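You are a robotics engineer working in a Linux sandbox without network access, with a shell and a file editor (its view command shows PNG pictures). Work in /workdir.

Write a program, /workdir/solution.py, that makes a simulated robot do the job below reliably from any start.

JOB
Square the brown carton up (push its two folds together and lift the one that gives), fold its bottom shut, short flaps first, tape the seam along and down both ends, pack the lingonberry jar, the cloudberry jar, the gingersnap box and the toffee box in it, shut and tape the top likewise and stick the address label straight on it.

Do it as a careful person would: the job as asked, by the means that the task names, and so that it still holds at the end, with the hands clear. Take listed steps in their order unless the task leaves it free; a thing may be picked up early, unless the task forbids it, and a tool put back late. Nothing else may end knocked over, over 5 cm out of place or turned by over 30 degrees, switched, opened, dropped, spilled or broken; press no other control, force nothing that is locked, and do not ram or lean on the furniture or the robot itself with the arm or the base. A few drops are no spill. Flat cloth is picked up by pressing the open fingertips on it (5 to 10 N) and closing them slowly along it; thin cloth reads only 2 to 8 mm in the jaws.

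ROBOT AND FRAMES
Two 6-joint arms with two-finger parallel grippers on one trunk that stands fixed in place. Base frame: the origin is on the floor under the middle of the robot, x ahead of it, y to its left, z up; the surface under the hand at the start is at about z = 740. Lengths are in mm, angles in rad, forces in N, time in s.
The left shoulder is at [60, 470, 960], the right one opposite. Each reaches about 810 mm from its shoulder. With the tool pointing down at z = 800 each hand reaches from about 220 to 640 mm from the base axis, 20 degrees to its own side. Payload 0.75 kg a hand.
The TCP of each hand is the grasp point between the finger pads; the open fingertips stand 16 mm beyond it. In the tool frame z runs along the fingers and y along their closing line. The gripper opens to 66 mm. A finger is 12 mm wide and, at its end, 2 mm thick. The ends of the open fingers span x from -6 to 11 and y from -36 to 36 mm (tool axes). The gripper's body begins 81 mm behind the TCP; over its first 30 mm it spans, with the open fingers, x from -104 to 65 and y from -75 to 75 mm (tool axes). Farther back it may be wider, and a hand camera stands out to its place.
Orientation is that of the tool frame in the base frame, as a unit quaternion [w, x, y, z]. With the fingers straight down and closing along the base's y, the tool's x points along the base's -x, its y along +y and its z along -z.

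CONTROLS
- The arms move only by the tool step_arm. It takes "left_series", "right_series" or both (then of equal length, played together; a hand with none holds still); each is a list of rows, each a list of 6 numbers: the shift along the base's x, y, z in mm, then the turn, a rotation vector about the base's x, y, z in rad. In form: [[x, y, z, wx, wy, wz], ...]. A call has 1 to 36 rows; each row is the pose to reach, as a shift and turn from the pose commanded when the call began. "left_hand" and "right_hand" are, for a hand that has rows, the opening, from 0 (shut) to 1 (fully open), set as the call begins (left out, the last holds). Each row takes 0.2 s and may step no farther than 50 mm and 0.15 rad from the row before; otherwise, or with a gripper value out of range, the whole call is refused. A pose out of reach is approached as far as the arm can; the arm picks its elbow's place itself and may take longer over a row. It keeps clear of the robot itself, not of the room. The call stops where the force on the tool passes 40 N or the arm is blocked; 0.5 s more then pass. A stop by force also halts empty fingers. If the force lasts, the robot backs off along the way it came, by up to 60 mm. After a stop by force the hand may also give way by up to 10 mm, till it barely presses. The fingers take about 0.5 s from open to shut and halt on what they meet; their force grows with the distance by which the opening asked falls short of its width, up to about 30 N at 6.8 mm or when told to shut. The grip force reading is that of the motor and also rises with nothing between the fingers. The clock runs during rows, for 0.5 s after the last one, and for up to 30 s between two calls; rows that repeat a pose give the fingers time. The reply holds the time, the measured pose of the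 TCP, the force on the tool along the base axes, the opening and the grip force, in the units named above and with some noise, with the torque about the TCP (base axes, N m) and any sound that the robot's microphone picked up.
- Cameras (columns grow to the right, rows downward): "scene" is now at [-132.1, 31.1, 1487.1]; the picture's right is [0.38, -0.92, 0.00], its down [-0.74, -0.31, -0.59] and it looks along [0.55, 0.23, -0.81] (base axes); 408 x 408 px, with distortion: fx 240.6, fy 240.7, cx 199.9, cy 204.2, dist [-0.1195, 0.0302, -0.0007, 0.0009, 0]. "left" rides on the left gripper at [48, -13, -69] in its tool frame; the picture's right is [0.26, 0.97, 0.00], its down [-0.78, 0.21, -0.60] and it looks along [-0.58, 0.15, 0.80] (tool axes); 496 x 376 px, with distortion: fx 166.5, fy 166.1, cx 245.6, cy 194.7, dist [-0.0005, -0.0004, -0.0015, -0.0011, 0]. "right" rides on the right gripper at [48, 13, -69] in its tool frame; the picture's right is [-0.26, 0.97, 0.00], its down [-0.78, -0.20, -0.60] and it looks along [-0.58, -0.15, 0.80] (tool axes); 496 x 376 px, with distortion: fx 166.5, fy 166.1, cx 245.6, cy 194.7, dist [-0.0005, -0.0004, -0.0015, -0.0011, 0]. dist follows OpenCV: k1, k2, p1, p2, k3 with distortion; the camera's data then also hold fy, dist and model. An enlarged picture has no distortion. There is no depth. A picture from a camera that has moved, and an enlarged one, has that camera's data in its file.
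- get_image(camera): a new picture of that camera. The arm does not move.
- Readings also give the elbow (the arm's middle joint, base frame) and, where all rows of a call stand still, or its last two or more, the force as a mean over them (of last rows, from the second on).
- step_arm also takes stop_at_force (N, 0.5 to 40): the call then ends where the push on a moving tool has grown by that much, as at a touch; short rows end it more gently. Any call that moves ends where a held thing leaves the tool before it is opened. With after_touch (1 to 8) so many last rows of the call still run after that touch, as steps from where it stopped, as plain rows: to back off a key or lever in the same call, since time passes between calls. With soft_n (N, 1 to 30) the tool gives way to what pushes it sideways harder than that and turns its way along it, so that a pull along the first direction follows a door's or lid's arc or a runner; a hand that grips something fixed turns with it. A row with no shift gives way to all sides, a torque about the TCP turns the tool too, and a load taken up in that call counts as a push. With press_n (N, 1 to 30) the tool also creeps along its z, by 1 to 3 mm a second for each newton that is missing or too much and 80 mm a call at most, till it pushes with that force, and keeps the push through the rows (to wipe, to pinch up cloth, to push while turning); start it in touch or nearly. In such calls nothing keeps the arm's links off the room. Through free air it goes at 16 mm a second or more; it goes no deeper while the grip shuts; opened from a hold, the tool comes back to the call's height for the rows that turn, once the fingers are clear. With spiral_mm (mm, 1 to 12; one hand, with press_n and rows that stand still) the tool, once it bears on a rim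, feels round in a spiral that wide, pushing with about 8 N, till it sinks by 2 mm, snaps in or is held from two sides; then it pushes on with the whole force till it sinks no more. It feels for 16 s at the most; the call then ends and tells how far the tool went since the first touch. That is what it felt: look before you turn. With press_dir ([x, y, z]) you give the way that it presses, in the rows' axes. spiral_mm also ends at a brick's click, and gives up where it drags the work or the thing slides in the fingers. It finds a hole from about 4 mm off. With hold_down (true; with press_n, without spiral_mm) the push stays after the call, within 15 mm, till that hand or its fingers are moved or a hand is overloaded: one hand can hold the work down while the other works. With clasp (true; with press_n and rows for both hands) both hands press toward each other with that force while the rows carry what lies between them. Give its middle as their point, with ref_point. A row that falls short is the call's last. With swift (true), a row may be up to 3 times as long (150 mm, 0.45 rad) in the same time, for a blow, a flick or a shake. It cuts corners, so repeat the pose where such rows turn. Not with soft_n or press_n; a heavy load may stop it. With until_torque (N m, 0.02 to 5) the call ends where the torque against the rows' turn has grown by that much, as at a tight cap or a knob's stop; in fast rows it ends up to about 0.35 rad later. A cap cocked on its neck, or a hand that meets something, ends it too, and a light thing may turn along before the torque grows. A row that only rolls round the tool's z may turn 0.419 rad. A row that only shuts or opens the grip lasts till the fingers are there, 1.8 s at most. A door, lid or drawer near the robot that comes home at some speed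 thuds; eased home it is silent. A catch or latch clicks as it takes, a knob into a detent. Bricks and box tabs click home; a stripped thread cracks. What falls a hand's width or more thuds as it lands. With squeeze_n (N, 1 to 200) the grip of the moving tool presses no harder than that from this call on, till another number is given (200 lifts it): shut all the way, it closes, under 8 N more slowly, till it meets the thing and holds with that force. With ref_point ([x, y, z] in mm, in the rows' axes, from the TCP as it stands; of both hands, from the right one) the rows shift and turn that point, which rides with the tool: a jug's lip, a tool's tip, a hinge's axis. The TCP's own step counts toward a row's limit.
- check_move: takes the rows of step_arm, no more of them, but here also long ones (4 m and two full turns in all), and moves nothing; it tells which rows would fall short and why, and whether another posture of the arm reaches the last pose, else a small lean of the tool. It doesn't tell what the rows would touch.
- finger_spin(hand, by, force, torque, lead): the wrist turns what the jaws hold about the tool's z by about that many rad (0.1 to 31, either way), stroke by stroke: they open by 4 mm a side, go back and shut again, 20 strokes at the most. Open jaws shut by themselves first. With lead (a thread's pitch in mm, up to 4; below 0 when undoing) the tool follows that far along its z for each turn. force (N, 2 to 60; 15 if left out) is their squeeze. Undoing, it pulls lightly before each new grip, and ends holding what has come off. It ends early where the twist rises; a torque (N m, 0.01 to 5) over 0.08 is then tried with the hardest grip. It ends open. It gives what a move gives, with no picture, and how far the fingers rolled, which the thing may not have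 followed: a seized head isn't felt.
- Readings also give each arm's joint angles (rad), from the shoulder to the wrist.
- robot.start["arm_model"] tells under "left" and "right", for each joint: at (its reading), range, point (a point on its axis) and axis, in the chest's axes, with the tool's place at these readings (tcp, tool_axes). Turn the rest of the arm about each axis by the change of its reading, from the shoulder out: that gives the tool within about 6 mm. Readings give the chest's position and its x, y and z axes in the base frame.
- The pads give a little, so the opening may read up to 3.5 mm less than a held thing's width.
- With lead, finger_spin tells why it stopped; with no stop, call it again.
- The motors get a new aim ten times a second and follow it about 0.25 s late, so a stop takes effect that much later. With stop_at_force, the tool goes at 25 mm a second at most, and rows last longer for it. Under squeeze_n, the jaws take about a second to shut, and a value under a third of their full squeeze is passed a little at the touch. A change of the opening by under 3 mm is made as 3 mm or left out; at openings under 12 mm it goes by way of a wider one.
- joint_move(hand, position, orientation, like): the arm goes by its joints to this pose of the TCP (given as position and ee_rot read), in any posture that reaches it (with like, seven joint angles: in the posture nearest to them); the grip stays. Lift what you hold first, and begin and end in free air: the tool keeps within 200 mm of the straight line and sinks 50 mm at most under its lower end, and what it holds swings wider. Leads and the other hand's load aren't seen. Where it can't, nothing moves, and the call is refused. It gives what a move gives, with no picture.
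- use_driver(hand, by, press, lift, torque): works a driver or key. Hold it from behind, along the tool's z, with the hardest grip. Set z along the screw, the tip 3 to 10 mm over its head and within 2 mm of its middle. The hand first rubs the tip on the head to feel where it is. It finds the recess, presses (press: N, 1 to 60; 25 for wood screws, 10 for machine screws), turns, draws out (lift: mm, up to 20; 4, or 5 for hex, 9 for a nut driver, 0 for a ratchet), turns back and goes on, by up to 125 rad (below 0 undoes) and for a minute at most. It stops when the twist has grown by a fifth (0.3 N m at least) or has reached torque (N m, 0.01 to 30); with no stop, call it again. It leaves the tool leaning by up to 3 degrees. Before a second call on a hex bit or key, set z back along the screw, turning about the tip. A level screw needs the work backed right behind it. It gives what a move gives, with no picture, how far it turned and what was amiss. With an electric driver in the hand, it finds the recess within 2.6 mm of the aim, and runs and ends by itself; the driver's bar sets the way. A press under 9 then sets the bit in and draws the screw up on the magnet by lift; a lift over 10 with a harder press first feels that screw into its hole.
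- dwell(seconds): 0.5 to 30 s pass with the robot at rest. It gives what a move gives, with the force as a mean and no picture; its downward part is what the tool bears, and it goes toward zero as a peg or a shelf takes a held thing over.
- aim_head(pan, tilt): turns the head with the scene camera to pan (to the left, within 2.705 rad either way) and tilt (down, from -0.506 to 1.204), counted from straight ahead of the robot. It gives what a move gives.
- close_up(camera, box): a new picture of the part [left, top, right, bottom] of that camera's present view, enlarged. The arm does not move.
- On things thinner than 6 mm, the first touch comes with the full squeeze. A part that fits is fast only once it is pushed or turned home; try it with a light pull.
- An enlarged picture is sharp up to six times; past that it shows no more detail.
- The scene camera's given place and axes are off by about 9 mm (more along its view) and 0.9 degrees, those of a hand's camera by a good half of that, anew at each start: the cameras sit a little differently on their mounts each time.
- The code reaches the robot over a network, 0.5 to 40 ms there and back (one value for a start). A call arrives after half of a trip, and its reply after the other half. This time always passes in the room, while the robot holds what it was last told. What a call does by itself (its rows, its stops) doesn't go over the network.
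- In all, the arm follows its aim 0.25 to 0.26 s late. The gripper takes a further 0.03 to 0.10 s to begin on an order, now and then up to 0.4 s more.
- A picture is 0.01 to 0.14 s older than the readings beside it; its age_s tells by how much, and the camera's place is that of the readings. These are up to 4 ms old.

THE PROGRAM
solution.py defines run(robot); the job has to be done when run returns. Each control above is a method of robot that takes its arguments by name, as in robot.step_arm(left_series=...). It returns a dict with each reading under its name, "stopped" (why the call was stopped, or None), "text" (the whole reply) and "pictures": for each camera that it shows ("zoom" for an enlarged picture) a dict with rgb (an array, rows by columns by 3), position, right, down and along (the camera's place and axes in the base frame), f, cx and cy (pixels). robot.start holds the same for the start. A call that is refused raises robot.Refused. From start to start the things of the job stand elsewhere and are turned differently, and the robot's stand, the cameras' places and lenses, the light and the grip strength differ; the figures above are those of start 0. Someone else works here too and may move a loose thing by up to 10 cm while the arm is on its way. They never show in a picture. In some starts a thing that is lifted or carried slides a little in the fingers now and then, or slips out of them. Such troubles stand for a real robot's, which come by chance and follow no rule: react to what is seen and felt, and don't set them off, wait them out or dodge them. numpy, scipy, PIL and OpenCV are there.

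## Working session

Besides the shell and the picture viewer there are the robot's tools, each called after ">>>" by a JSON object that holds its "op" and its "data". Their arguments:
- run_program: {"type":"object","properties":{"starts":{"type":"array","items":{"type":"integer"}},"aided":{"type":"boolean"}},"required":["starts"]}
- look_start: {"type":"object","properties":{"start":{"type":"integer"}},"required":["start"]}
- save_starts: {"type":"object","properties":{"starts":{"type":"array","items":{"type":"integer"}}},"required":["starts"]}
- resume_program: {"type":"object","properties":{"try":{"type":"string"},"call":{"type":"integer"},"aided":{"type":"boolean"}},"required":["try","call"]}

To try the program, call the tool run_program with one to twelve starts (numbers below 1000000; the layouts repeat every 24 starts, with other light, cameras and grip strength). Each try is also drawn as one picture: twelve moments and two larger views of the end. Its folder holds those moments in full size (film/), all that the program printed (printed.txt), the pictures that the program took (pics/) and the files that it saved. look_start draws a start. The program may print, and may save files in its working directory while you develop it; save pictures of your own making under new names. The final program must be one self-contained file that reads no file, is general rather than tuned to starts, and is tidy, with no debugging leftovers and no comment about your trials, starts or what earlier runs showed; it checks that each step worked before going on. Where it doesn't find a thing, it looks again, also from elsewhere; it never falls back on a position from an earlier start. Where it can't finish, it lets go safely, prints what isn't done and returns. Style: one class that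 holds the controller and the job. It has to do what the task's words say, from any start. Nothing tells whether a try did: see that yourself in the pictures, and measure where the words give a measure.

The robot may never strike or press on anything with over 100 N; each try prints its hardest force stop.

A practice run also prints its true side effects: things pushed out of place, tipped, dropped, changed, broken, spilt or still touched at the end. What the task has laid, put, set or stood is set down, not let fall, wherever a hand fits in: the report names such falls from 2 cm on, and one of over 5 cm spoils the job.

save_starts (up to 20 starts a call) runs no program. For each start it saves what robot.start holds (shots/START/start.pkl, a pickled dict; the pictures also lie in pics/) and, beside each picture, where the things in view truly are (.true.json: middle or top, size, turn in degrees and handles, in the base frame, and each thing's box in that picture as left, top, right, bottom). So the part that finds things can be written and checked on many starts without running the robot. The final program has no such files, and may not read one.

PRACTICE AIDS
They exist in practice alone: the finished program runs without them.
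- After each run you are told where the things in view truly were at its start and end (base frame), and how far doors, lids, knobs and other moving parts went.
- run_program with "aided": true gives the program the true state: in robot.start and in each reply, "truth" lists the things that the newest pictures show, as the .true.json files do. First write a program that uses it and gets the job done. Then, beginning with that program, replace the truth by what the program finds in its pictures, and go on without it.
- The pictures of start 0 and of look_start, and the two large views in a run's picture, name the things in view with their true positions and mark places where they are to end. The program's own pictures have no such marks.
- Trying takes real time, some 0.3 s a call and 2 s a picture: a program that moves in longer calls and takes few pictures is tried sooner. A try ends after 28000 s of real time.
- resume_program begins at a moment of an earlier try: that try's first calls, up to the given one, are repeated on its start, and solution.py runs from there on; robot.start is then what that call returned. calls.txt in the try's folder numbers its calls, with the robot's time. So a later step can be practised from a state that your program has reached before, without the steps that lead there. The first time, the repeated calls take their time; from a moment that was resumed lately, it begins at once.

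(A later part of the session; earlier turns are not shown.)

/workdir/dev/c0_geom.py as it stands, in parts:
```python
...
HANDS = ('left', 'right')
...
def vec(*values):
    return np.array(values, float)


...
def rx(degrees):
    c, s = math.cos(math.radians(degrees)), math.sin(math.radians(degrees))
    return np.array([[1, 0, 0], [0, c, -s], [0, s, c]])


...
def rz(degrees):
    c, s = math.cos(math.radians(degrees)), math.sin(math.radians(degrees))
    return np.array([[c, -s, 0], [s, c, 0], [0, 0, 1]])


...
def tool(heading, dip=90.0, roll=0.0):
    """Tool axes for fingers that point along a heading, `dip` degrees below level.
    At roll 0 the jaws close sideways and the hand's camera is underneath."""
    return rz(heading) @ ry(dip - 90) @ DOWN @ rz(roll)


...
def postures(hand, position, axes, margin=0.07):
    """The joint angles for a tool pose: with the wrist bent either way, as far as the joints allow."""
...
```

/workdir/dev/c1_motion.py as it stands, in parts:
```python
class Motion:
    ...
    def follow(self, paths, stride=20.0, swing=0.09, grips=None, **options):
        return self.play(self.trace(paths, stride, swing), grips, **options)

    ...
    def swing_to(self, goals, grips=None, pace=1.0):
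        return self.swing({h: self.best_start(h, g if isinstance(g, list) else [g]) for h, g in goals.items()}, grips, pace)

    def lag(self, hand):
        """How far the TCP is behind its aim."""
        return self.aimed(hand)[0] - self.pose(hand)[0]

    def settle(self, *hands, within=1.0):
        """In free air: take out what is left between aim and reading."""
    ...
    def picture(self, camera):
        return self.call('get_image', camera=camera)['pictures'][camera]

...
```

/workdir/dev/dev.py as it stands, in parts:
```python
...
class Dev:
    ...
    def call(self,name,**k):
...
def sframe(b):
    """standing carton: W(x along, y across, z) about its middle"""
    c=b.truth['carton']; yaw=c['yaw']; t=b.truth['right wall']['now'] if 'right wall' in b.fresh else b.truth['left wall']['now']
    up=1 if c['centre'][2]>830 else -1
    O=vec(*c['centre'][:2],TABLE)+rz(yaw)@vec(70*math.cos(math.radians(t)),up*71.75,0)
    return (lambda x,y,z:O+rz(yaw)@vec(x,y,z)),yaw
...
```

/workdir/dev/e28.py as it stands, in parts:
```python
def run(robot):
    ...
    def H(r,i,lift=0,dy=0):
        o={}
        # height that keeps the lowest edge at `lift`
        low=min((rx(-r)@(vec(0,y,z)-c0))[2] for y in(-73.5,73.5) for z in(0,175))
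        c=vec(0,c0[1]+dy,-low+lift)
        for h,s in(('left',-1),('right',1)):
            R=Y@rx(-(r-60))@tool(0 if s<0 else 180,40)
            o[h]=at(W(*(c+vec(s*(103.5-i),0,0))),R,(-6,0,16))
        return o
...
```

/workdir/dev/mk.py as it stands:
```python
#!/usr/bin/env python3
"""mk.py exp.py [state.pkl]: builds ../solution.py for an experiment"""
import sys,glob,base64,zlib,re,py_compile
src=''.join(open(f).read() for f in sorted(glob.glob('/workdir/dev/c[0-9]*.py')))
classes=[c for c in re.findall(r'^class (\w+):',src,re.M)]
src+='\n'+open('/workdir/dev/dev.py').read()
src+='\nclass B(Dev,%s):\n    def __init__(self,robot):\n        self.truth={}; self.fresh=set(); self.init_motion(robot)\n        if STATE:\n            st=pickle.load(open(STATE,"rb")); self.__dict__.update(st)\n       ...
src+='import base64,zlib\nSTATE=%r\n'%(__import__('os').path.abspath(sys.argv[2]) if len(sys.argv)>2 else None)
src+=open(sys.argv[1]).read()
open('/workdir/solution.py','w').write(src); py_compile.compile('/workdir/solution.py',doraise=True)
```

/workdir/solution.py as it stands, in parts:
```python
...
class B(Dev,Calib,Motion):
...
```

```bash
cd /workdir/dev; cat > t2.py <<'E'
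from c0_geom import *
np.set_printoptions(precision=0,suppress=True,linewidth=200)
def at(point,R,local): return point-R@np.asarray(local,float),R
for O,yaw in ((vec(318,-123,740),-82),(vec(420,-170,740),-80)):
  for mid,dip in((60,40),(45,45),(45,55)):
    Y=rz(yaw); W=lambda x,y,z:O+Y@vec(x,y,z); c0=vec(0,-35,125); print(O,mid,dip)
    for r in (0,15,30,45,60,75,90):
        low=min((rx(-r)@(vec(0,y,z)-c0))[2] for y in(-73.5,73.5) for z in(0,175)); c=vec(0,c0[1]+60*r/90,-low+10); s_=''
        for h,s in(('left',-1),('right',1)):
            p,R=at(W(*(c+vec(s*(103.5-8),0,0))),Y@rx(-(r-mid))@tool(0 if s<0 else 180,dip),(-6,0,16)); s_+=' | %s %s'%(p-200*R[:,2],[np.degrees(q)[3:] for q in postures(h,p,R)])
        print(r,s_.replace('array',''))
E
python3 t2.py
```

```text
[ 318. -123.  740.] 60 40
0  | [131. 118. 942.] [([-134.,   45.,   90.]), ([ 46., -45., -90.])] | [ 205. -406.  942.] [([140.,  66., 118.]), ([-40., -66., -62.])]
15  | [162. 123. 994.] [([-133.,   28.,   95.]), ([ 47., -28., -85.])] | [ 236. -402.  994.] [([118.,  47., 154.]), ([-62., -47., -26.])]
30  | [ 200.  128. 1029.] [([-137.,   10.,  105.]), ([ 43., -10., -75.])] | [ 274. -397. 1029.] [([  91.,   44., -168.]), ([-89., -44.,  12.])]
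45  | [ 242.  134. 1045.] [([  83.,    6., -108.]), ([-97.,  -6.,  72.])] | [ 315. -391. 1045.] [([  73.,   50., -141.]), ([-107.,  -50.,   39.])]
60  | [ 286.  140. 1041.] [([ 73.,  21., -90.]), ([-107.,  -21.,   90.])] | [ 360. -385. 1041.] [([  63.,   58., -124.]), ([-117.,  -58.,   56.])]
75  | [ 330.  146. 1017.] [([ 76.,  34., -85.]), ([-104.,  -34.,   95.])] | [ 404. -378. 1017.] [([  58.,   67., -111.]), ([-122.,  -67.,   69.])]
90  | [372. 152. 975.] [([ 79.,  47., -80.]), ([-101.,  -47.,  100.])] | [ 446. -372.  975.] [([  55.,   76., -101.]), ([-125.,  -76.,   79.])]
[ 318. -123.  740.] 45 45
0  | [144. 108. 980.] [([-120.,   30.,   85.]), ([ 60., -30., -95.])] | [ 215. -393.  980.] [([133.,  44., 143.]), ([-47., -44., -37.])]
15  | [ 185.  113. 1027.] [([-102.,   12.,   72.]), ([  78.,  -12., -108.])] | [ 255. -387. 1027.] [([  94.,   36., -169.]), ([-86., -36.,  11.])]
30  | [ 230.  120. 1056.] [([ 18.,   8., -40.]), ([-162.,   -8.,  140.])] | [ 300. -380. 1056.] [([  68.,   45., -134.]), ([-112.,  -45.,   46.])]
45  | [ 278.  126. 1064.] [([ 49.,  23., -65.]), ([-131.,  -23.,  115.])] | [ 348. -374. 1064.] [([  57.,   56., -115.]), ([-123.,  -56.,   65.])]
60  | [ 326.  133. 1050.] [([ 60.,  37., -67.]), ([-120.,  -37.,  113.])] | [ 396. -367. 1050.] [([  52.,   68., -103.]), ([-128.,  -68.,   77.])]
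75  | [ 371.  139. 1016.] [([ 67.,  49., -67.]), ([-113.,  -49.,  113.])] | [ 442. -361. 1016.] [([ 50.,  78., -94.]), ([-130.,  -78.,   86.])]
90  | [412. 145. 964.] [([ 73.,  61., -64.]), ([-107.,  -61.,  116.])] | [ 482. -355.  964.] [([ 50.,  87., -86.]), ([-130.,  -87.,   94.])]
[ 318. -123.  740.] 45 55
0  | [131.  77. 998.] [([-89.,  34.,  58.]), ([  91.,  -34., -122.])] | [ 193. -367.  998.] [([154.,  29., 134.]), ([-26., -29., -46.])]
15  | [ 176.   84. 1049.] [([-56.,  23.,  28.]), ([ 124.,  -23., -152.])] | [ 239. -361. 1049.] [([  82.,   22., -149.]), ([-98., -22.,  31.])]
30  | [ 227.   91. 1080.] [([ -7.,  24., -15.])] | [ 290. -353. 1080.] [([  51.,   38., -114.]), ([-129.,  -38.,   66.])]
45  | [ 282.   98. 1089.] [([ 24.,  34., -39.]), ([-156.,  -34.,  141.])] | [ 344. -346. 1089.] [([  43.,   54., -100.]), ([-137.,  -54.,   80.])]
60  | [ 336.  106. 1074.] [([ 41.,  46., -49.]), ([-139.,  -46.,  131.])] | [ 399. -338. 1074.] [([ 41.,  67., -92.]), ([-139.,  -67.,   88.])]
75  | [ 388.  113. 1037.] [([ 52.,  57., -52.]), ([-128.,  -57.,  128.])] | [ 450. -331. 1037.] [([ 41.,  79., -86.]), ([-139.,  -79.,   94.])]
90  | [433. 120. 981.] [([ 61.,  69., -53.]), ([-119.,  -69.,  127.])] | [ 495. -325.  981.] [([ 42.,  90., -80.]), ([-138.,  -90.,  100.])]
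[ 420. -170.  740.] 60 40
0  | [225.  65. 942.] [([-137.,   34.,   84.]), ([ 43., -34., -96.])] | [ 317. -457.  942.] [([111.,  63., 134.]), ([-69., -63., -46.])]
15  | [256.  70. 994.] [([-129.,   17.,   85.]), ([ 51., -17., -95.])] | [ 348. -452.  994.] [([ 93.,  54., 167.]), ([-87., -54., -13.])]
30  | [ 293.   77. 1029.] [([-46.,   2.,  11.]), ([ 134.,   -2., -169.])] | [ 385. -445. 1029.] [([  75.,   55., -163.]), ([-105.,  -55.,   17.])]
45  | [ 335.   84. 1045.] [([ 42.,  15., -69.]), ([-138.,  -15.,  111.])] | [ 427. -438. 1045.] [([  62.,   62., -139.]), ([-118.,  -62.,   41.])]
60  | [ 379.   92. 1041.] [([ 52.,  29., -69.]), ([-128.,  -29.,  111.])] | [ 471. -430. 1041.] [([  54.,   71., -121.]), ([-126.,  -71.,   59.])]
75  | [ 423.   99. 1017.] [([ 59.,  42., -65.]), ([-121.,  -42.,  115.])] | [ 515. -422. 1017.] [([  50.,   81., -107.]), ([-130.,  -81.,   73.])]
90  | [465. 107. 975.] [([ 65.,  53., -60.]), ([-115.,  -53.,  120.])] | [ 557. -415.  975.] [([ 48.,  90., -94.]), ([-132.,  -90.,   86.])]
[ 420. -170.  740.] 45 45
0  | [238.  54. 980.] [([-111.,   20.,   69.]), ([  69.,  -20., -111.])] | [ 326. -443.  980.] [([101.,  49., 159.]), ([-79., -49., -21.])]
15  | [ 278.   61. 1027.] [([-46.,   9.,  12.]), ([ 134.,   -9., -168.])] | [ 366. -436. 1027.] [([  75.,   49., -163.]), ([-105.,  -49.,   17.])]
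30  | [ 324.   69. 1056.] [([ 20.,  19., -46.]), ([-160.,  -19.,  134.])] | [ 411. -428. 1056.] [([  58.,   58., -135.]), ([-122.,  -58.,   45.])]
45  | [ 371.   78. 1064.] [([ 38.,  33., -54.]), ([-142.,  -33.,  126.])] | [ 459. -420. 1064.] [([  49.,   69., -116.]), ([-131.,  -69.,   64.])]
60  | [ 419.   86. 1050.] [([ 48.,  47., -53.]), ([-132.,  -47.,  127.])] | [ 507. -411. 1050.] [([  45.,   81., -102.]), ([-135.,  -81.,   78.])]
75  | [ 464.   94. 1016.] [([ 56.,  58., -50.]), ([-124.,  -58.,  130.])] | [ 552. -403. 1016.] [([ 44.,  92., -90.]), ([-136.,  -92.,   90.])]
90  | [504. 101. 964.] [([ 64.,  69., -44.]), ([-116.,  -69.,  136.])] | [ 592. -396.  964.] [([ 45., 104., -79.])]
[ 420. -170.  740.] 45 55
0  | [226.  24. 998.] [([-77.,  29.,  37.]), ([ 103.,  -29., -143.])] | [ 304. -418.  998.] [([110.,  36., 157.]), ([-70., -36., -23.])]
15  | [ 271.   31. 1049.] [([-34.,  26.,   0.])] | [ 349. -410. 1049.] [([  69.,   37., -152.]), ([-111.,  -37.,   28.])]
30  | [ 322.   40. 1080.] [([  1.,  34., -27.])] | [ 400. -401. 1080.] [([  47.,   51., -123.]), ([-133.,  -51.,   57.])]
45  | [ 376.   50. 1089.] [([ 21.,  47., -37.]), ([-159.,  -47.,  143.])] | [ 454. -392. 1089.] [([  39.,   66., -107.]), ([-141.,  -66.,   73.])]
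60  | [ 430.   60. 1074.] [([ 34.,  60., -40.]), ([-146.,  -60.,  140.])] | [ 508. -382. 1074.] [([ 36.,  81., -95.]), ([-144.,  -81.,   85.])]
75  | [ 481.   69. 1037.] [([ 45.,  72., -37.]), ([-135.,  -72.,  143.])] | [ 559. -373. 1037.] [([ 36.,  95., -86.]), ([-144.,  -95.,   94.])]
90  | [526.  77. 981.] [] | [ 604. -365.  981.] [([ 38., 108., -75.])]
```

```bash
cd /workdir/dev; sed -i "s/R=Y@rx(-(r-60))@tool(0 if s<0 else 180,40)/R=Y@rx(-(r-45))@tool(0 if s<0 else 180,52)/" e28.py; python3 mk.py e28.py taped40.pkl && python3 mock.py 8
```

```text
mock ok, 44 s
```

>>> {"op": "resume_program", "data": {"try": "040_start8", "call": 168, "aided": true}}

```text
start 8: the program ran to its end; ended at 299 s after 28 calls; force stops 2, the hardest at 41 N; side effects: none; picture: runs/041_start8/film.png
truly, at the start (base frame, mm): brown carton middle [442.0, -133.0, 742.0], turned -89.0 degrees; lingonberry jar middle [321.0, 153.0, 781.0], turned 87.0 degrees; brown carton inside top [398.0, -134.0, 813.0], turned -89.0 degrees; cloudberry jar middle [327.0, 263.0, 781.0], turned 87.0 degrees; gingersnap box middle [408.0, 148.0, 768.0], turned 87.0 degrees; toffee box middle [414.0, 258.0, 765.0], turned 87.0 degrees; address label middle [518.0, 76.0, 815.0], turned -84.0 degrees; preserve board middle [366.0, 206.0, 744.0], turned 87.0 degrees; label feeder middle [544.0, 79.0, 777.0], turned -84.0 degrees; brown carton left bottom flap middle [360.0, -105.0, 748.0], turned to 0.0 degrees (shut 90.0, open 0.0); brown carton front bottom flap middle [356.0, -135.0, 742.0], turned to 0.0 degrees (shut 90.0, open 0.0); brown carton back bottom flap middle [359.0, -275.0, 751.0], turned to 0.0 degrees (shut 90.0, open 0.0); brown carton left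 wall middle [442.0, -103.0, 748.0], turned to 2.0 degrees (shut 90.0, open 0.0); brown carton back wall middle [445.0, -273.0, 751.0], turned to 178.0 degrees (shut 90.0, open 0.0); brown carton left top flap middle [524.0, -102.0, 748.0], turned to 0.0 degrees (shut 90.0, open 0.0); brown carton front top flap middle [529.0, -132.0, 742.0], turned to 0.0 degrees (shut 90.0, open 0.0)
truly, at the end (base frame, mm): brown carton middle [267.0, -135.0, 861.0], turned -81.0 degrees; lingonberry jar middle [321.0, 153.0, 781.0], turned 87.0 degrees; brown carton inside top [337.0, -123.0, 906.0], turned -81.0 degrees; cloudberry jar middle [327.0, 263.0, 781.0], turned 87.0 degrees; gingersnap box middle [408.0, 148.0, 768.0], turned 87.0 degrees; toffee box middle [414.0, 258.0, 765.0], turned 87.0 degrees; address label middle [518.0, 76.0, 815.0], turned -84.0 degrees; brown carton right wall middle [354.0, -223.0, 861.0], turned to 90.8 degrees (shut 90.0, open 0.0); brown carton right bottom flap middle [348.0, -188.0, 905.0], turned to 94.4 degrees (shut 90.0, open 0.0); brown carton left bottom flap middle [327.0, -57.0, 905.0], turned to 95.7 degrees (shut 90.0, open 0.0); brown carton left wall middle [321.0, -22.0, 861.0], turned to 90.8 degrees (shut 90.0, open 0.0); brown carton back bottom flap middle [373.0, -115.0, 912.0], turned to 90.6 degrees (shut 90.0, open 0.0); brown carton front bottom flap middle [302.0, -129.0, 912.0], turned to 90.4 degrees (shut 90.0, open 0.0); brown carton right top flap middle [354.0, -223.0, 779.0], turned to -1.1 degrees (shut 90.0, open 0.0); brown carton left top flap middle [321.0, -22.0, 779.0], turned to 0.5 degrees (shut 90.0, open 0.0); brown carton back wall middle [408.0, -109.0, 861.0], turned to 89.2 degrees (shut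 90.0, open 0.0)
truly, parts that move: brown carton left bottom flap turns from 90 (shut) to 0 (open) degrees: 0 at the start, 0 to 97 on the way, 95.7 at the end; brown carton front bottom flap turns from 90 (shut) to 0 (open) degrees: 0 at the start, 0 to 90.6 on the way, 90.4 at the end; brown carton back bottom flap turns from 90 (shut) to 0 (open) degrees: 0 at the start, 0 to 90.8 on the way, 90.6 at the end; brown carton left wall turns from 90 (shut) to 0 (open) degrees: 2 at the start, 2 to 90.9 on the way, 90.8 at the end; brown carton back wall turns from 90 (shut) to 0 (open) degrees: 178 at the start, 89.2 to 178 on the way, 89.2 at the end; brown carton left top flap turns from 90 (shut) to 0 (open) degrees: 0 at the start, 0 to 0.5 on the way, 0.5 at the end; brown carton front top flap turns from 90 (shut) to 0 (open) degrees: 0 at the start, -2.5 to 1.1 on the way, -0.5 at the end; brown carton right wall turns from 90 (shut) to 0 (open) degrees: 90.9 at the start, 90.8 to 90.9 on the way, 90.8 at the end
[-18.2  11.  150.9 -15.6 -15.6   8.7] [  57.2  -21.3   95.8  -39.5   70.5 -129.3]
{'name': 'blue tape gun', 'centre': [413.0, -551.0, 769.0], 'size': [307.0, 125.0, 58.0], 'yaw': -12.0, 'tilt': 0, 'foot_top_z': [740.0, 798.0], 'handles': [[318.0, -549.0, 769.0]]}
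saved pre at call 182
184 clasp [247.0, -133.0, 861.0] -83.0 90 [-1.  -4.3  5.1] [-1.7  5.9  2.4]
186 lift [247.0, -133.0, 861.0] -83.0 90 [-2.6 -5.1  7.9] [-0.6  5.3  3.1]
188 r30 [245.0, -131.0, 861.0] -85.0 90 [-1.9 -6.1  9. ] [-1.   4.3  0.7]
190 r60 [257.0, -135.0, 861.0] -83.0 90 [-0.3 -2.1  3.7] [ -5.5   1.8 -14.5]
STOP 191 stopped in row 6 (right hand): the force on the tool passed its limit at 41 N (the readings are from after the stop); the commanded pose is now the measured one
192 r90 [272.0, -132.0, 863.0] -83.0 92 [0. 0. 0.] [0. 0. 0.]
STOP 193 stopped in row 11 (right hand): the force on the tool passed its limit at 40 N (the readings are from after the stop); the commanded pose is now the measured one
194 down [271.0, -134.0, 862.0] -82.0 92 [0. 0. 0.] [0. 0. 0.]
196 off [267.0, -135.0, 861.0] -81.0 90 [ -0.4   2.1 -12.8] [ 0.1 -0.6 -3.5]
saved lying at call 196
```

```bash
cd /workdir/dev; python3 mont.py L 3 500 's[01]*.png'
```

```text
(1500, 1000) 5
```

View /workdir/pics/m.png

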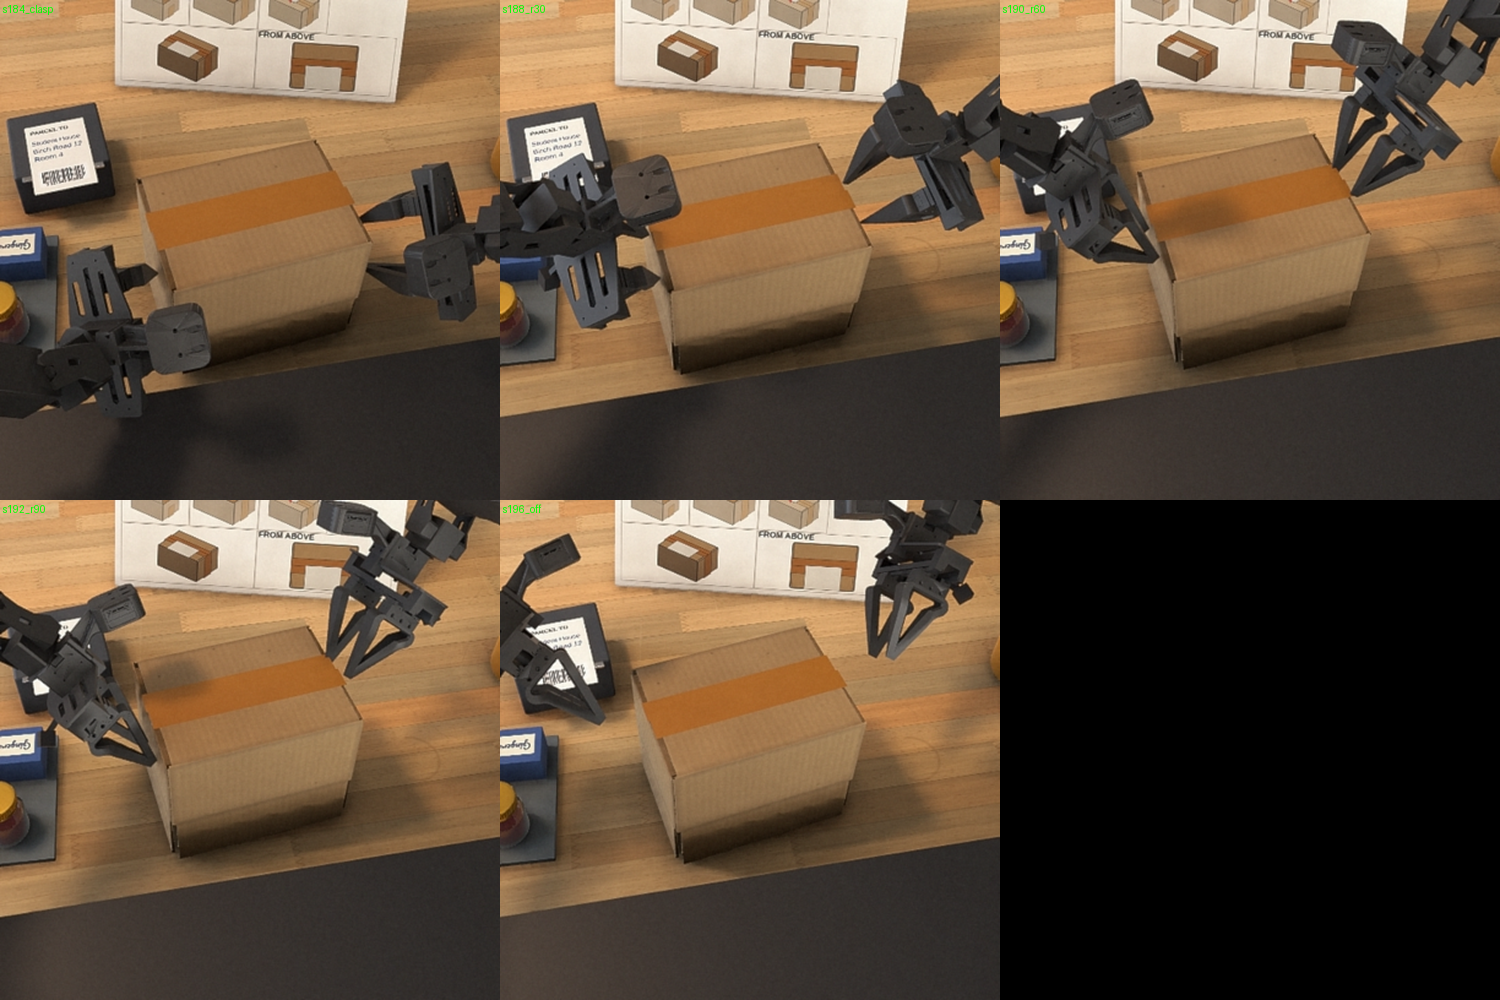

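```bash
cd /workdir/dev; cp ../runs/041_start8/pre.pkl pre41.pkl; cat > e29.py <<'E'
def run(robot):
    b=B(robot); b.picture('scene'); W,yaw=sframe(b); Y=rz(yaw)
    def H(i,lift=0,dip=40,y=0):
        return {h:at(W(s*(103.5-i),y,120+lift),Y@tool(0 if s<0 else 180,dip),(-6,0,16)) for h,s in(('left',-1),('right',1))}
    Q=lambda L:{h:[x[h] for x in L] for h in HANDS}
    def rep(tag):
        b.picture('scene'); T=b.truth; print(b.n,tag,T['carton']['centre'],T['carton']['yaw'],T['carton']['tilt'],'lag',Y.T@b.lag('left'),Y.T@b.lag('right'),'F',Y.T@b.reading['left_ft_force'],Y.T@b.reading['right_ft_force'])
    b.swing_to(Q([H(-30)]),pace=.6); b.follow(Q([H(-10)]),stride=8); b.settle(*HANDS)
    for i in(-4,0,4,8,12,16,22):
        b.follow(Q([H(i)]),stride=3,rest=2); rep('i%d'%i)
        if i>=8:
            b.follow(Q([H(i,20)]),stride=5,rest=2); rep('   lift')
            b.follow(Q([H(i,0)]),stride=5)
    b.follow(Q([H(-10)]),stride=8); rep('off')
E
python3 mk.py e29.py pre41.pkl && python3 mock.py 8
```

```text
mock ok, 31 s
```

>>> {"op": "resume_program", "data": {"try": "041_start8", "call": 182, "aided": true}}

```text
start 8: the program ran to its end; ended at 313 s after 33 calls; force stops 1, the hardest at 40 N; side effects: none; picture: runs/042_start8/film.png
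truly, at the start (base frame, mm): brown carton middle [442.0, -133.0, 742.0], turned -89.0 degrees; lingonberry jar middle [321.0, 153.0, 781.0], turned 87.0 degrees; brown carton inside top [398.0, -134.0, 813.0], turned -89.0 degrees; cloudberry jar middle [327.0, 263.0, 781.0], turned 87.0 degrees; gingersnap box middle [408.0, 148.0, 768.0], turned 87.0 degrees; toffee box middle [414.0, 258.0, 765.0], turned 87.0 degrees; address label middle [518.0, 76.0, 815.0], turned -84.0 degrees; preserve board middle [366.0, 206.0, 744.0], turned 87.0 degrees; label feeder middle [544.0, 79.0, 777.0], turned -84.0 degrees; brown carton left bottom flap middle [360.0, -105.0, 748.0], turned to 0.0 degrees (shut 90.0, open 0.0); brown carton front bottom flap middle [356.0, -135.0, 742.0], turned to 0.0 degrees (shut 90.0, open 0.0); brown carton back bottom flap middle [359.0, -275.0, 751.0], turned to 0.0 degrees (shut 90.0, open 0.0); brown carton left wall middle [442.0, -103.0, 748.0], turned to 2.0 degrees (shut 90.0, open 0.0); brown carton back wall middle [445.0, -273.0, 751.0], turned to 178.0 degrees (shut 90.0, open 0.0); brown carton left top flap middle [524.0, -102.0, 748.0], turned to 0.0 degrees (shut 90.0, open 0.0); brown carton front top flap middle [529.0, -132.0, 742.0], turned to 0.0 degrees (shut 90.0, open 0.0)
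truly, at the end (base frame, mm): brown carton middle [243.0, -134.0, 861.0], turned -83.0 degrees; lingonberry jar middle [321.0, 153.0, 781.0], turned 87.0 degrees; brown carton inside top [315.0, -125.0, 906.0], turned -83.0 degrees; cloudberry jar middle [327.0, 263.0, 781.0], turned 87.0 degrees; gingersnap box middle [408.0, 148.0, 768.0], turned 87.0 degrees; toffee box middle [414.0, 258.0, 765.0], turned 87.0 degrees; address label middle [518.0, 76.0, 815.0], turned -84.0 degrees; brown carton right wall middle [327.0, -225.0, 861.0], turned to 90.8 degrees (shut 90.0, open 0.0); brown carton left wall middle [303.0, -23.0, 861.0], turned to 90.8 degrees (shut 90.0, open 0.0); brown carton left bottom flap middle [307.0, -58.0, 905.0], turned to 95.5 degrees (shut 90.0, open 0.0); brown carton right bottom flap middle [322.0, -190.0, 906.0], turned to 94.3 degrees (shut 90.0, open 0.0); brown carton right top flap middle [327.0, -225.0, 779.0], turned to -0.0 degrees (shut 90.0, open 0.0); brown carton left top flap middle [303.0, -23.0, 779.0], turned to 0.0 degrees (shut 90.0, open 0.0); brown carton back bottom flap middle [350.0, -119.0, 912.0], turned to 90.5 degrees (shut 90.0, open 0.0); brown carton front bottom flap middle [279.0, -129.0, 912.0], turned to 90.2 degrees (shut 90.0, open 0.0); brown carton back wall middle [386.0, -114.0, 861.0], turned to 89.2 degrees (shut 90.0, open 0.0)
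truly, parts that move: brown carton left bottom flap turns from 90 (shut) to 0 (open) degrees: 0 at the start, 0 to 97 on the way, 95.5 at the end; brown carton front bottom flap turns from 90 (shut) to 0 (open) degrees: 0 at the start, 0 to 90.5 on the way, 90.2 at the end; brown carton back bottom flap turns from 90 (shut) to 0 (open) degrees: 0 at the start, 0 to 90.7 on the way, 90.5 at the end; brown carton left wall turns from 90 (shut) to 0 (open) degrees: 2 at the start, 2 to 90.9 on the way, 90.8 at the end; brown carton back wall turns from 90 (shut) to 0 (open) degrees: 178 at the start, 89.2 to 178 on the way, 89.2 at the end; brown carton left top flap turns from 90 (shut) to 0 (open) degrees: 0 at the start, 0 to 0 on the way, 0 at the end; brown carton front top flap turns from 90 (shut) to 0 (open) degrees: 0 at the start, 0 to 1.1 on the way, 1.1 at the end; brown carton right wall turns from 90 (shut) to 0 (open) degrees: 90.8 at the start, 90.8 to 90.8 on the way, 90.8 at the end
189 i-4 [241.0, -127.0, 861.0] -84.0 90 lag [-0.  -0.6 -0.7] [-0.7  1.4  1.7] F [-9.8 -2.9  3.6] [ 2.1 -6.9  4.2]
191 i0 [242.0, -132.0, 861.0] -83.0 90 lag [-0.3 -0.3 -1.5] [-0.4  0.4  0.9] F [-9.8 -3.7  3.2] [ 2.3 -9.1  2.9]
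193 i4 [242.0, -134.0, 861.0] -84.0 90 lag [ 0.9 -1.4  1. ] [-2.7 -0.7  1.3] F [-14.4  -3.7   2.8] [ 5.6 -8.8  3.2]
195 i8 [242.0, -134.0, 861.0] -84.0 90 lag [ 4.3 -2.8  4.2] [-7.  -2.6  2.1] F [-19.5  -4.2   4.3] [12.6 -8.2  3.5]
197    lift [242.0, -134.0, 862.0] -84.0 90 lag [ 4.6 -2.9  8.4] [-6.3 -1.7  3.2] F [-9.4  0.9 -5.9] [10.5 -1.5 -8.6]
200 i12 [242.0, -133.0, 862.0] -84.0 90 lag [ 8.8 -4.9 10.9] [-10.4  -3.1   2.1] F [-27.1  -5.    4.6] [17.9 -8.5  3.9]
202    lift [242.0, -134.0, 863.0] -84.0 90 lag [ 8.  -5.2 13.8] [-11.1  -3.6   3.8] F [-15.9   0.   -5.9] [16.3 -2.9 -8.5]
205 i16 [241.0, -133.0, 865.0] -84.0 90 lag [12.4 -7.2 16. ] [-14.8  -4.3   3. ] F [-32.5  -2.9   4.8] [24.  -9.6  4.4]
207    lift [242.0, -134.0, 867.0] -84.0 90 lag [11.7 -8.1 20.9] [-14.5  -5.    4.3] F [-20.1   0.8  -8.1] [21.7 -3.1 -6.9]
STOP 209 stopped in row 4 (left hand): the force on the tool passed its limit at 40 N (the readings are from after the stop); the commanded pose is now the measured one
210 i22 [242.0, -135.0, 861.0] -84.0 90 lag [0. 0. 0.] [0. 0. 0.] F [2.5 2.1 0.1] [1.4 0.8 0.2]
212    lift [242.0, -136.0, 867.0] -84.0 90 lag [ 14.8 -12.6  16.2] [-23.2  -9.8   3. ] F [-32.5   0.7  -7.4] [33.7 -4.5 -5.5]
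215 off [243.0, -134.0, 861.0] -83.0 90 lag [ -2.5  -1.7 -10.5] [ 2.6 -0.5 -3.9] F [10.8  4.2 -4.5] [-2.1 11.3 -6.8]
```

```bash
cd /workdir/dev; cat > e29.py <<'E'
def run(robot):
    b=B(robot); b.picture('scene'); W,yaw=sframe(b); Y=rz(yaw)
    def H(i,lift=0,dip=40,y=0):
        return {h:at(W(s*(103.5-i),y,152+lift),Y@tool(0 if s<0 else 180,dip),(-6,0,16)) for h,s in(('left',-1),('right',1))}
    Q=lambda L:{h:[x[h] for x in L] for h in HANDS}
    def rep(tag):
        b.picture('scene'); T=b.truth; print(b.n,tag,T['carton']['centre'],T['carton']['yaw'],T['carton']['tilt'],'lag',Y.T@b.lag('left'),Y.T@b.lag('right'),'F',Y.T@b.reading['left_ft_force'],Y.T@b.reading['right_ft_force'])
    for dip in(20,8,0):
        b.swing_to(Q([H(-30,0,dip),H(10,20,dip)]),pace=.6); b.follow(Q([H(-10,0,dip)]),stride=8); b.settle(*HANDS)
        b.follow(Q([H(8,0,dip)]),stride=3,rest=2); rep('dip%d'%dip)
        b.follow(Q([H(8,15,dip)]),stride=5,rest=2); rep('   lift'); b.call('dwell',seconds=2); rep('   later')
        b.follow(Q([H(8,0,dip)]),stride=5); b.follow(Q([H(-30,0,dip)]),stride=8); b.picture('scene'); W,yaw=sframe(b); Y=rz(yaw)
E
python3 mk.py e29.py pre41.pkl && python3 mock.py 8
```

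```text
mock ok, 43 s
```

```bash
cd /workdir; ls; ls dev; ls runs | tail -5; cat dev/c0_geom.py
```

```text
__pycache__
dev
pics
runs
shots
solution.py
start0
007_start20.pkl
007_start8.pkl
a.txt
b.txt
c0_geom.py
c1_motion.py
c2_cal.py
cal.py
cal8.pkl
dev.py
drag16.pkl
e1.py
e10.py
e11.py
e12.py
e13.py
e14.py
e15.py
e16.py
e17.py
e18.py
e19.py
e2.py
e20.py
e21.py
e22.py
e23.py
e24.py
e25.py
e26.py
e27.py
e28.py
e29.py
e3.py
e4.py
e5.py
e7.py
e8.py
e9.py
fit.py
fr.py
grip13.pkl
hold36.pkl
hover37.pkl
lay.py
lib.py
mk.py
mk.sh
mock.py
mont.py
pre41.pkl
sf32.pkl
sf35.pkl
sq24.pkl
st32.pkl
t1.py
t2.py
t80.pkl
taped40.pkl
tools.py
top37.pkl
vert13.pkl
xv.py
038_start8
039_start8
040_start8
041_start8
042_start8
import math

import cv2
import numpy as np
from scipy.optimize import least_squares
from scipy.spatial.transform import Rotation

HANDS = ('left', 'right')
TABLE = 740.0
UP = np.array([0.0, 0.0, 1.0])
DOWN = np.diag([-1.0, 1.0, -1.0])
FLANGE = np.array([[0.0, 0.0, 1.0], [0.0, 1.0, 0.0], [-1.0, 0.0, 0.0]])
JOINT_RANGE = np.array([[-3.054, 3.054], [-1.815, 1.221], [0.035, 3.106],
                        [-3.054, 3.054], [-1.832, 2.199], [-3.054, 3.054]])
TIP = 16.0                                  # fingertips beyond the TCP


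class Failed(Exception):
    """A step of the job can't be done."""


def vec(*values):
    return np.array(values, float)


def unit(v):
    return np.asarray(v, float) / np.linalg.norm(v)


def turn(rotvec):
    return cv2.Rodrigues(np.asarray(rotvec, float))[0]


def turn_of(matrix):
    return Rotation.from_matrix(matrix).as_rotvec()


def rx(degrees):
    c, s = math.cos(math.radians(degrees)), math.sin(math.radians(degrees))
    return np.array([[1, 0, 0], [0, c, -s], [0, s, c]])


def ry(degrees):
    c, s = math.cos(math.radians(degrees)), math.sin(math.radians(degrees))
    return np.array([[c, 0, s], [0, 1, 0], [-s, 0, c]])


def rz(degrees):
    c, s = math.cos(math.radians(degrees)), math.sin(math.radians(degrees))
    return np.array([[c, -s, 0], [s, c, 0], [0, 0, 1]])


def wrap(degrees, period=360.0):
    return (degrees + period / 2) % period - period / 2


def tool(heading, dip=90.0, roll=0.0):
    """Tool axes for fingers that point along a heading, `dip` degrees below level.
    At roll 0 the jaws close sideways and the hand's camera is underneath."""
    return rz(heading) @ ry(dip - 90) @ DOWN @ rz(roll)


def arm_frames(hand, q):
    """Shoulder, elbow, wrist, the six joint axes and the tool's axes."""
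    side = -1 if hand == 'left' else 1
    a = np.degrees(q)
    shoulder = vec(60, -470 * side, 960)
    upper = rz(side * a[0]) @ ry(a[1])
    fore = upper @ ry(a[2] - 90)
    rolled = fore @ rx(side * a[3])
    axes = rolled @ ry(a[4]) @ rx(side * a[5]) @ FLANGE
    elbow = shoulder + upper @ vec(60, 0, 300)
    joints = np.array([side * UP, upper[:, 1], upper[:, 1], side * fore[:, 0], rolled[:, 1], side * axes[:, 2]])
    return shoulder, elbow, elbow + 300 * fore[:, 0], joints, axes


def forward(hand, q):
    _, _, wrist, _, axes = arm_frames(hand, q)
    return wrist + 200 * axes[:, 2], axes


def postures(hand, position, axes, margin=0.07):
    """The joint angles for a tool pose: with the wrist bent either way, as far as the joints allow."""
    side = -1 if hand == 'left' else 1
    w = np.asarray(position) - 200 * axes[:, 2] - vec(60, -470 * side, 960)
    upper, crank, span = math.hypot(60, 300), math.atan2(60, 300), np.linalg.norm(w)
    if not 100 < span < upper + 294:
        return []
    yaw = math.atan2(w[1], w[0])
    q2 = math.atan2(math.hypot(w[0], w[1]), w[2]) - crank - math.acos((upper**2 + span**2 - 9e4) / (2 * upper * span))
    q3 = math.pi + crank - math.acos((upper**2 + 9e4 - span**2) / (600 * upper))
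    m = (rz(math.degrees(yaw)) @ ry(math.degrees(q2 + q3) - 90)).T @ axes @ FLANGE.T
    both = [vec(side * yaw, q2, q3, side * math.atan2(s * m[1, 0], -s * m[2, 0]),
                s * math.acos(min(1.0, max(-1.0, m[0, 0]))), side * math.atan2(s * m[0, 1], s * m[0, 2])) for s in (1, -1)]
    return [q for q in both if (q > JOINT_RANGE[:, 0] + margin).all() and (q < JOINT_RANGE[:, 1] - margin).all()]


def inverse(hand, position, axes, near=np.zeros(6)):
    """The joint angles nearest to `near` for a tool pose; None where it is out of reach."""
    return min(postures(hand, position, axes), key=lambda q: np.abs(q - near).sum(), default=None)


def joint_loads(hand, q, mass=None, centre=None):
    """Gravity's torque on each joint (N m): of the arm itself, or of a mass at `centre` (tool axes)."""
    shoulder, elbow, wrist, joints, axes = arm_frames(hand, q)
    pivots = (shoulder, shoulder, elbow, wrist, wrist, wrist)
    if mass is None:
        masses = ((0.8, shoulder + 0.7 * (elbow - shoulder), 1), (0.75, elbow + 0.6 * (wrist - elbow), 2),
                  (0.72, wrist + axes @ vec(-8, 0, 90), 5))
    else:
        masses = ((mass, wrist + axes @ (vec(0, 0, 200) + centre), 5),)
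    return np.array([sum(m * 0.00981 * (joints[j][1] * (at - pivots[j])[0] - joints[j][0] * (at - pivots[j])[1])
                         for m, at, link in masses if link >= j) for j in range(6)])


def project(view, points):
    p = np.atleast_2d(points) - view['position']
    depth = np.maximum(p @ view['along'], 1e-3)
    x, y = p @ view['right'] / depth, p @ view['down'] / depth
    if 'dist' in view:
        k1, k2, p1, p2, k3 = view['dist']
        r2 = np.minimum(x * x + y * y, 4.0)
        gain = 1 + r2 * (k1 + r2 * (k2 + r2 * k3))
        x, y = (x * gain + 2 * p1 * x * y + p2 * (r2 + 2 * x * x),
                y * gain + p1 * (r2 + 2 * y * y) + 2 * p2 * x * y)
    return np.column_stack([view['f'] * x + view['cx'], view.get('fy', view['f']) * y + view['cy']])


def rays(view, pixels):
    pixels = np.atleast_2d(np.asarray(pixels, float))
    n = (pixels - (view['cx'], view['cy'])) / (view['f'], view.get('fy', view['f']))
    if 'dist' in view:
        n = cv2.undistortPoints(n[:, None, :], np.eye(3), np.asarray(view['dist'], float))[:, 0, :]
    d = n[:, :1] * view['right'] + n[:, 1:] * view['down'] + view['along']
    return d / np.linalg.norm(d, axis=1, keepdims=True)


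def on_level(view, pixels, z):
    d = rays(view, pixels)
    return view['position'] + d * ((z - view['position'][2]) / d[:, 2])[:, None]


def displaced(view, position, rotation):
    """The same picture, taken from `position` by the camera turned by `rotation`."""
    return {**view, 'position': position, **{k: rotation @ view[k] for k in ('right', 'down', 'along')}}


def resample(view, origin, across, along, size):
    """The picture as it falls on a plane: pixel (u, v) shows origin + u * across + v * along."""
    u, v = np.meshgrid(np.arange(size[0]), np.arange(size[1]))
    points = origin + u.reshape(-1, 1) * across + v.reshape(-1, 1) * along
    pixels = np.clip(project(view, points), -50, 5000).astype(np.float32).reshape(size[1], size[0], 2)
    return cv2.remap(view['rgb'], pixels, None, cv2.INTER_LINEAR)
```

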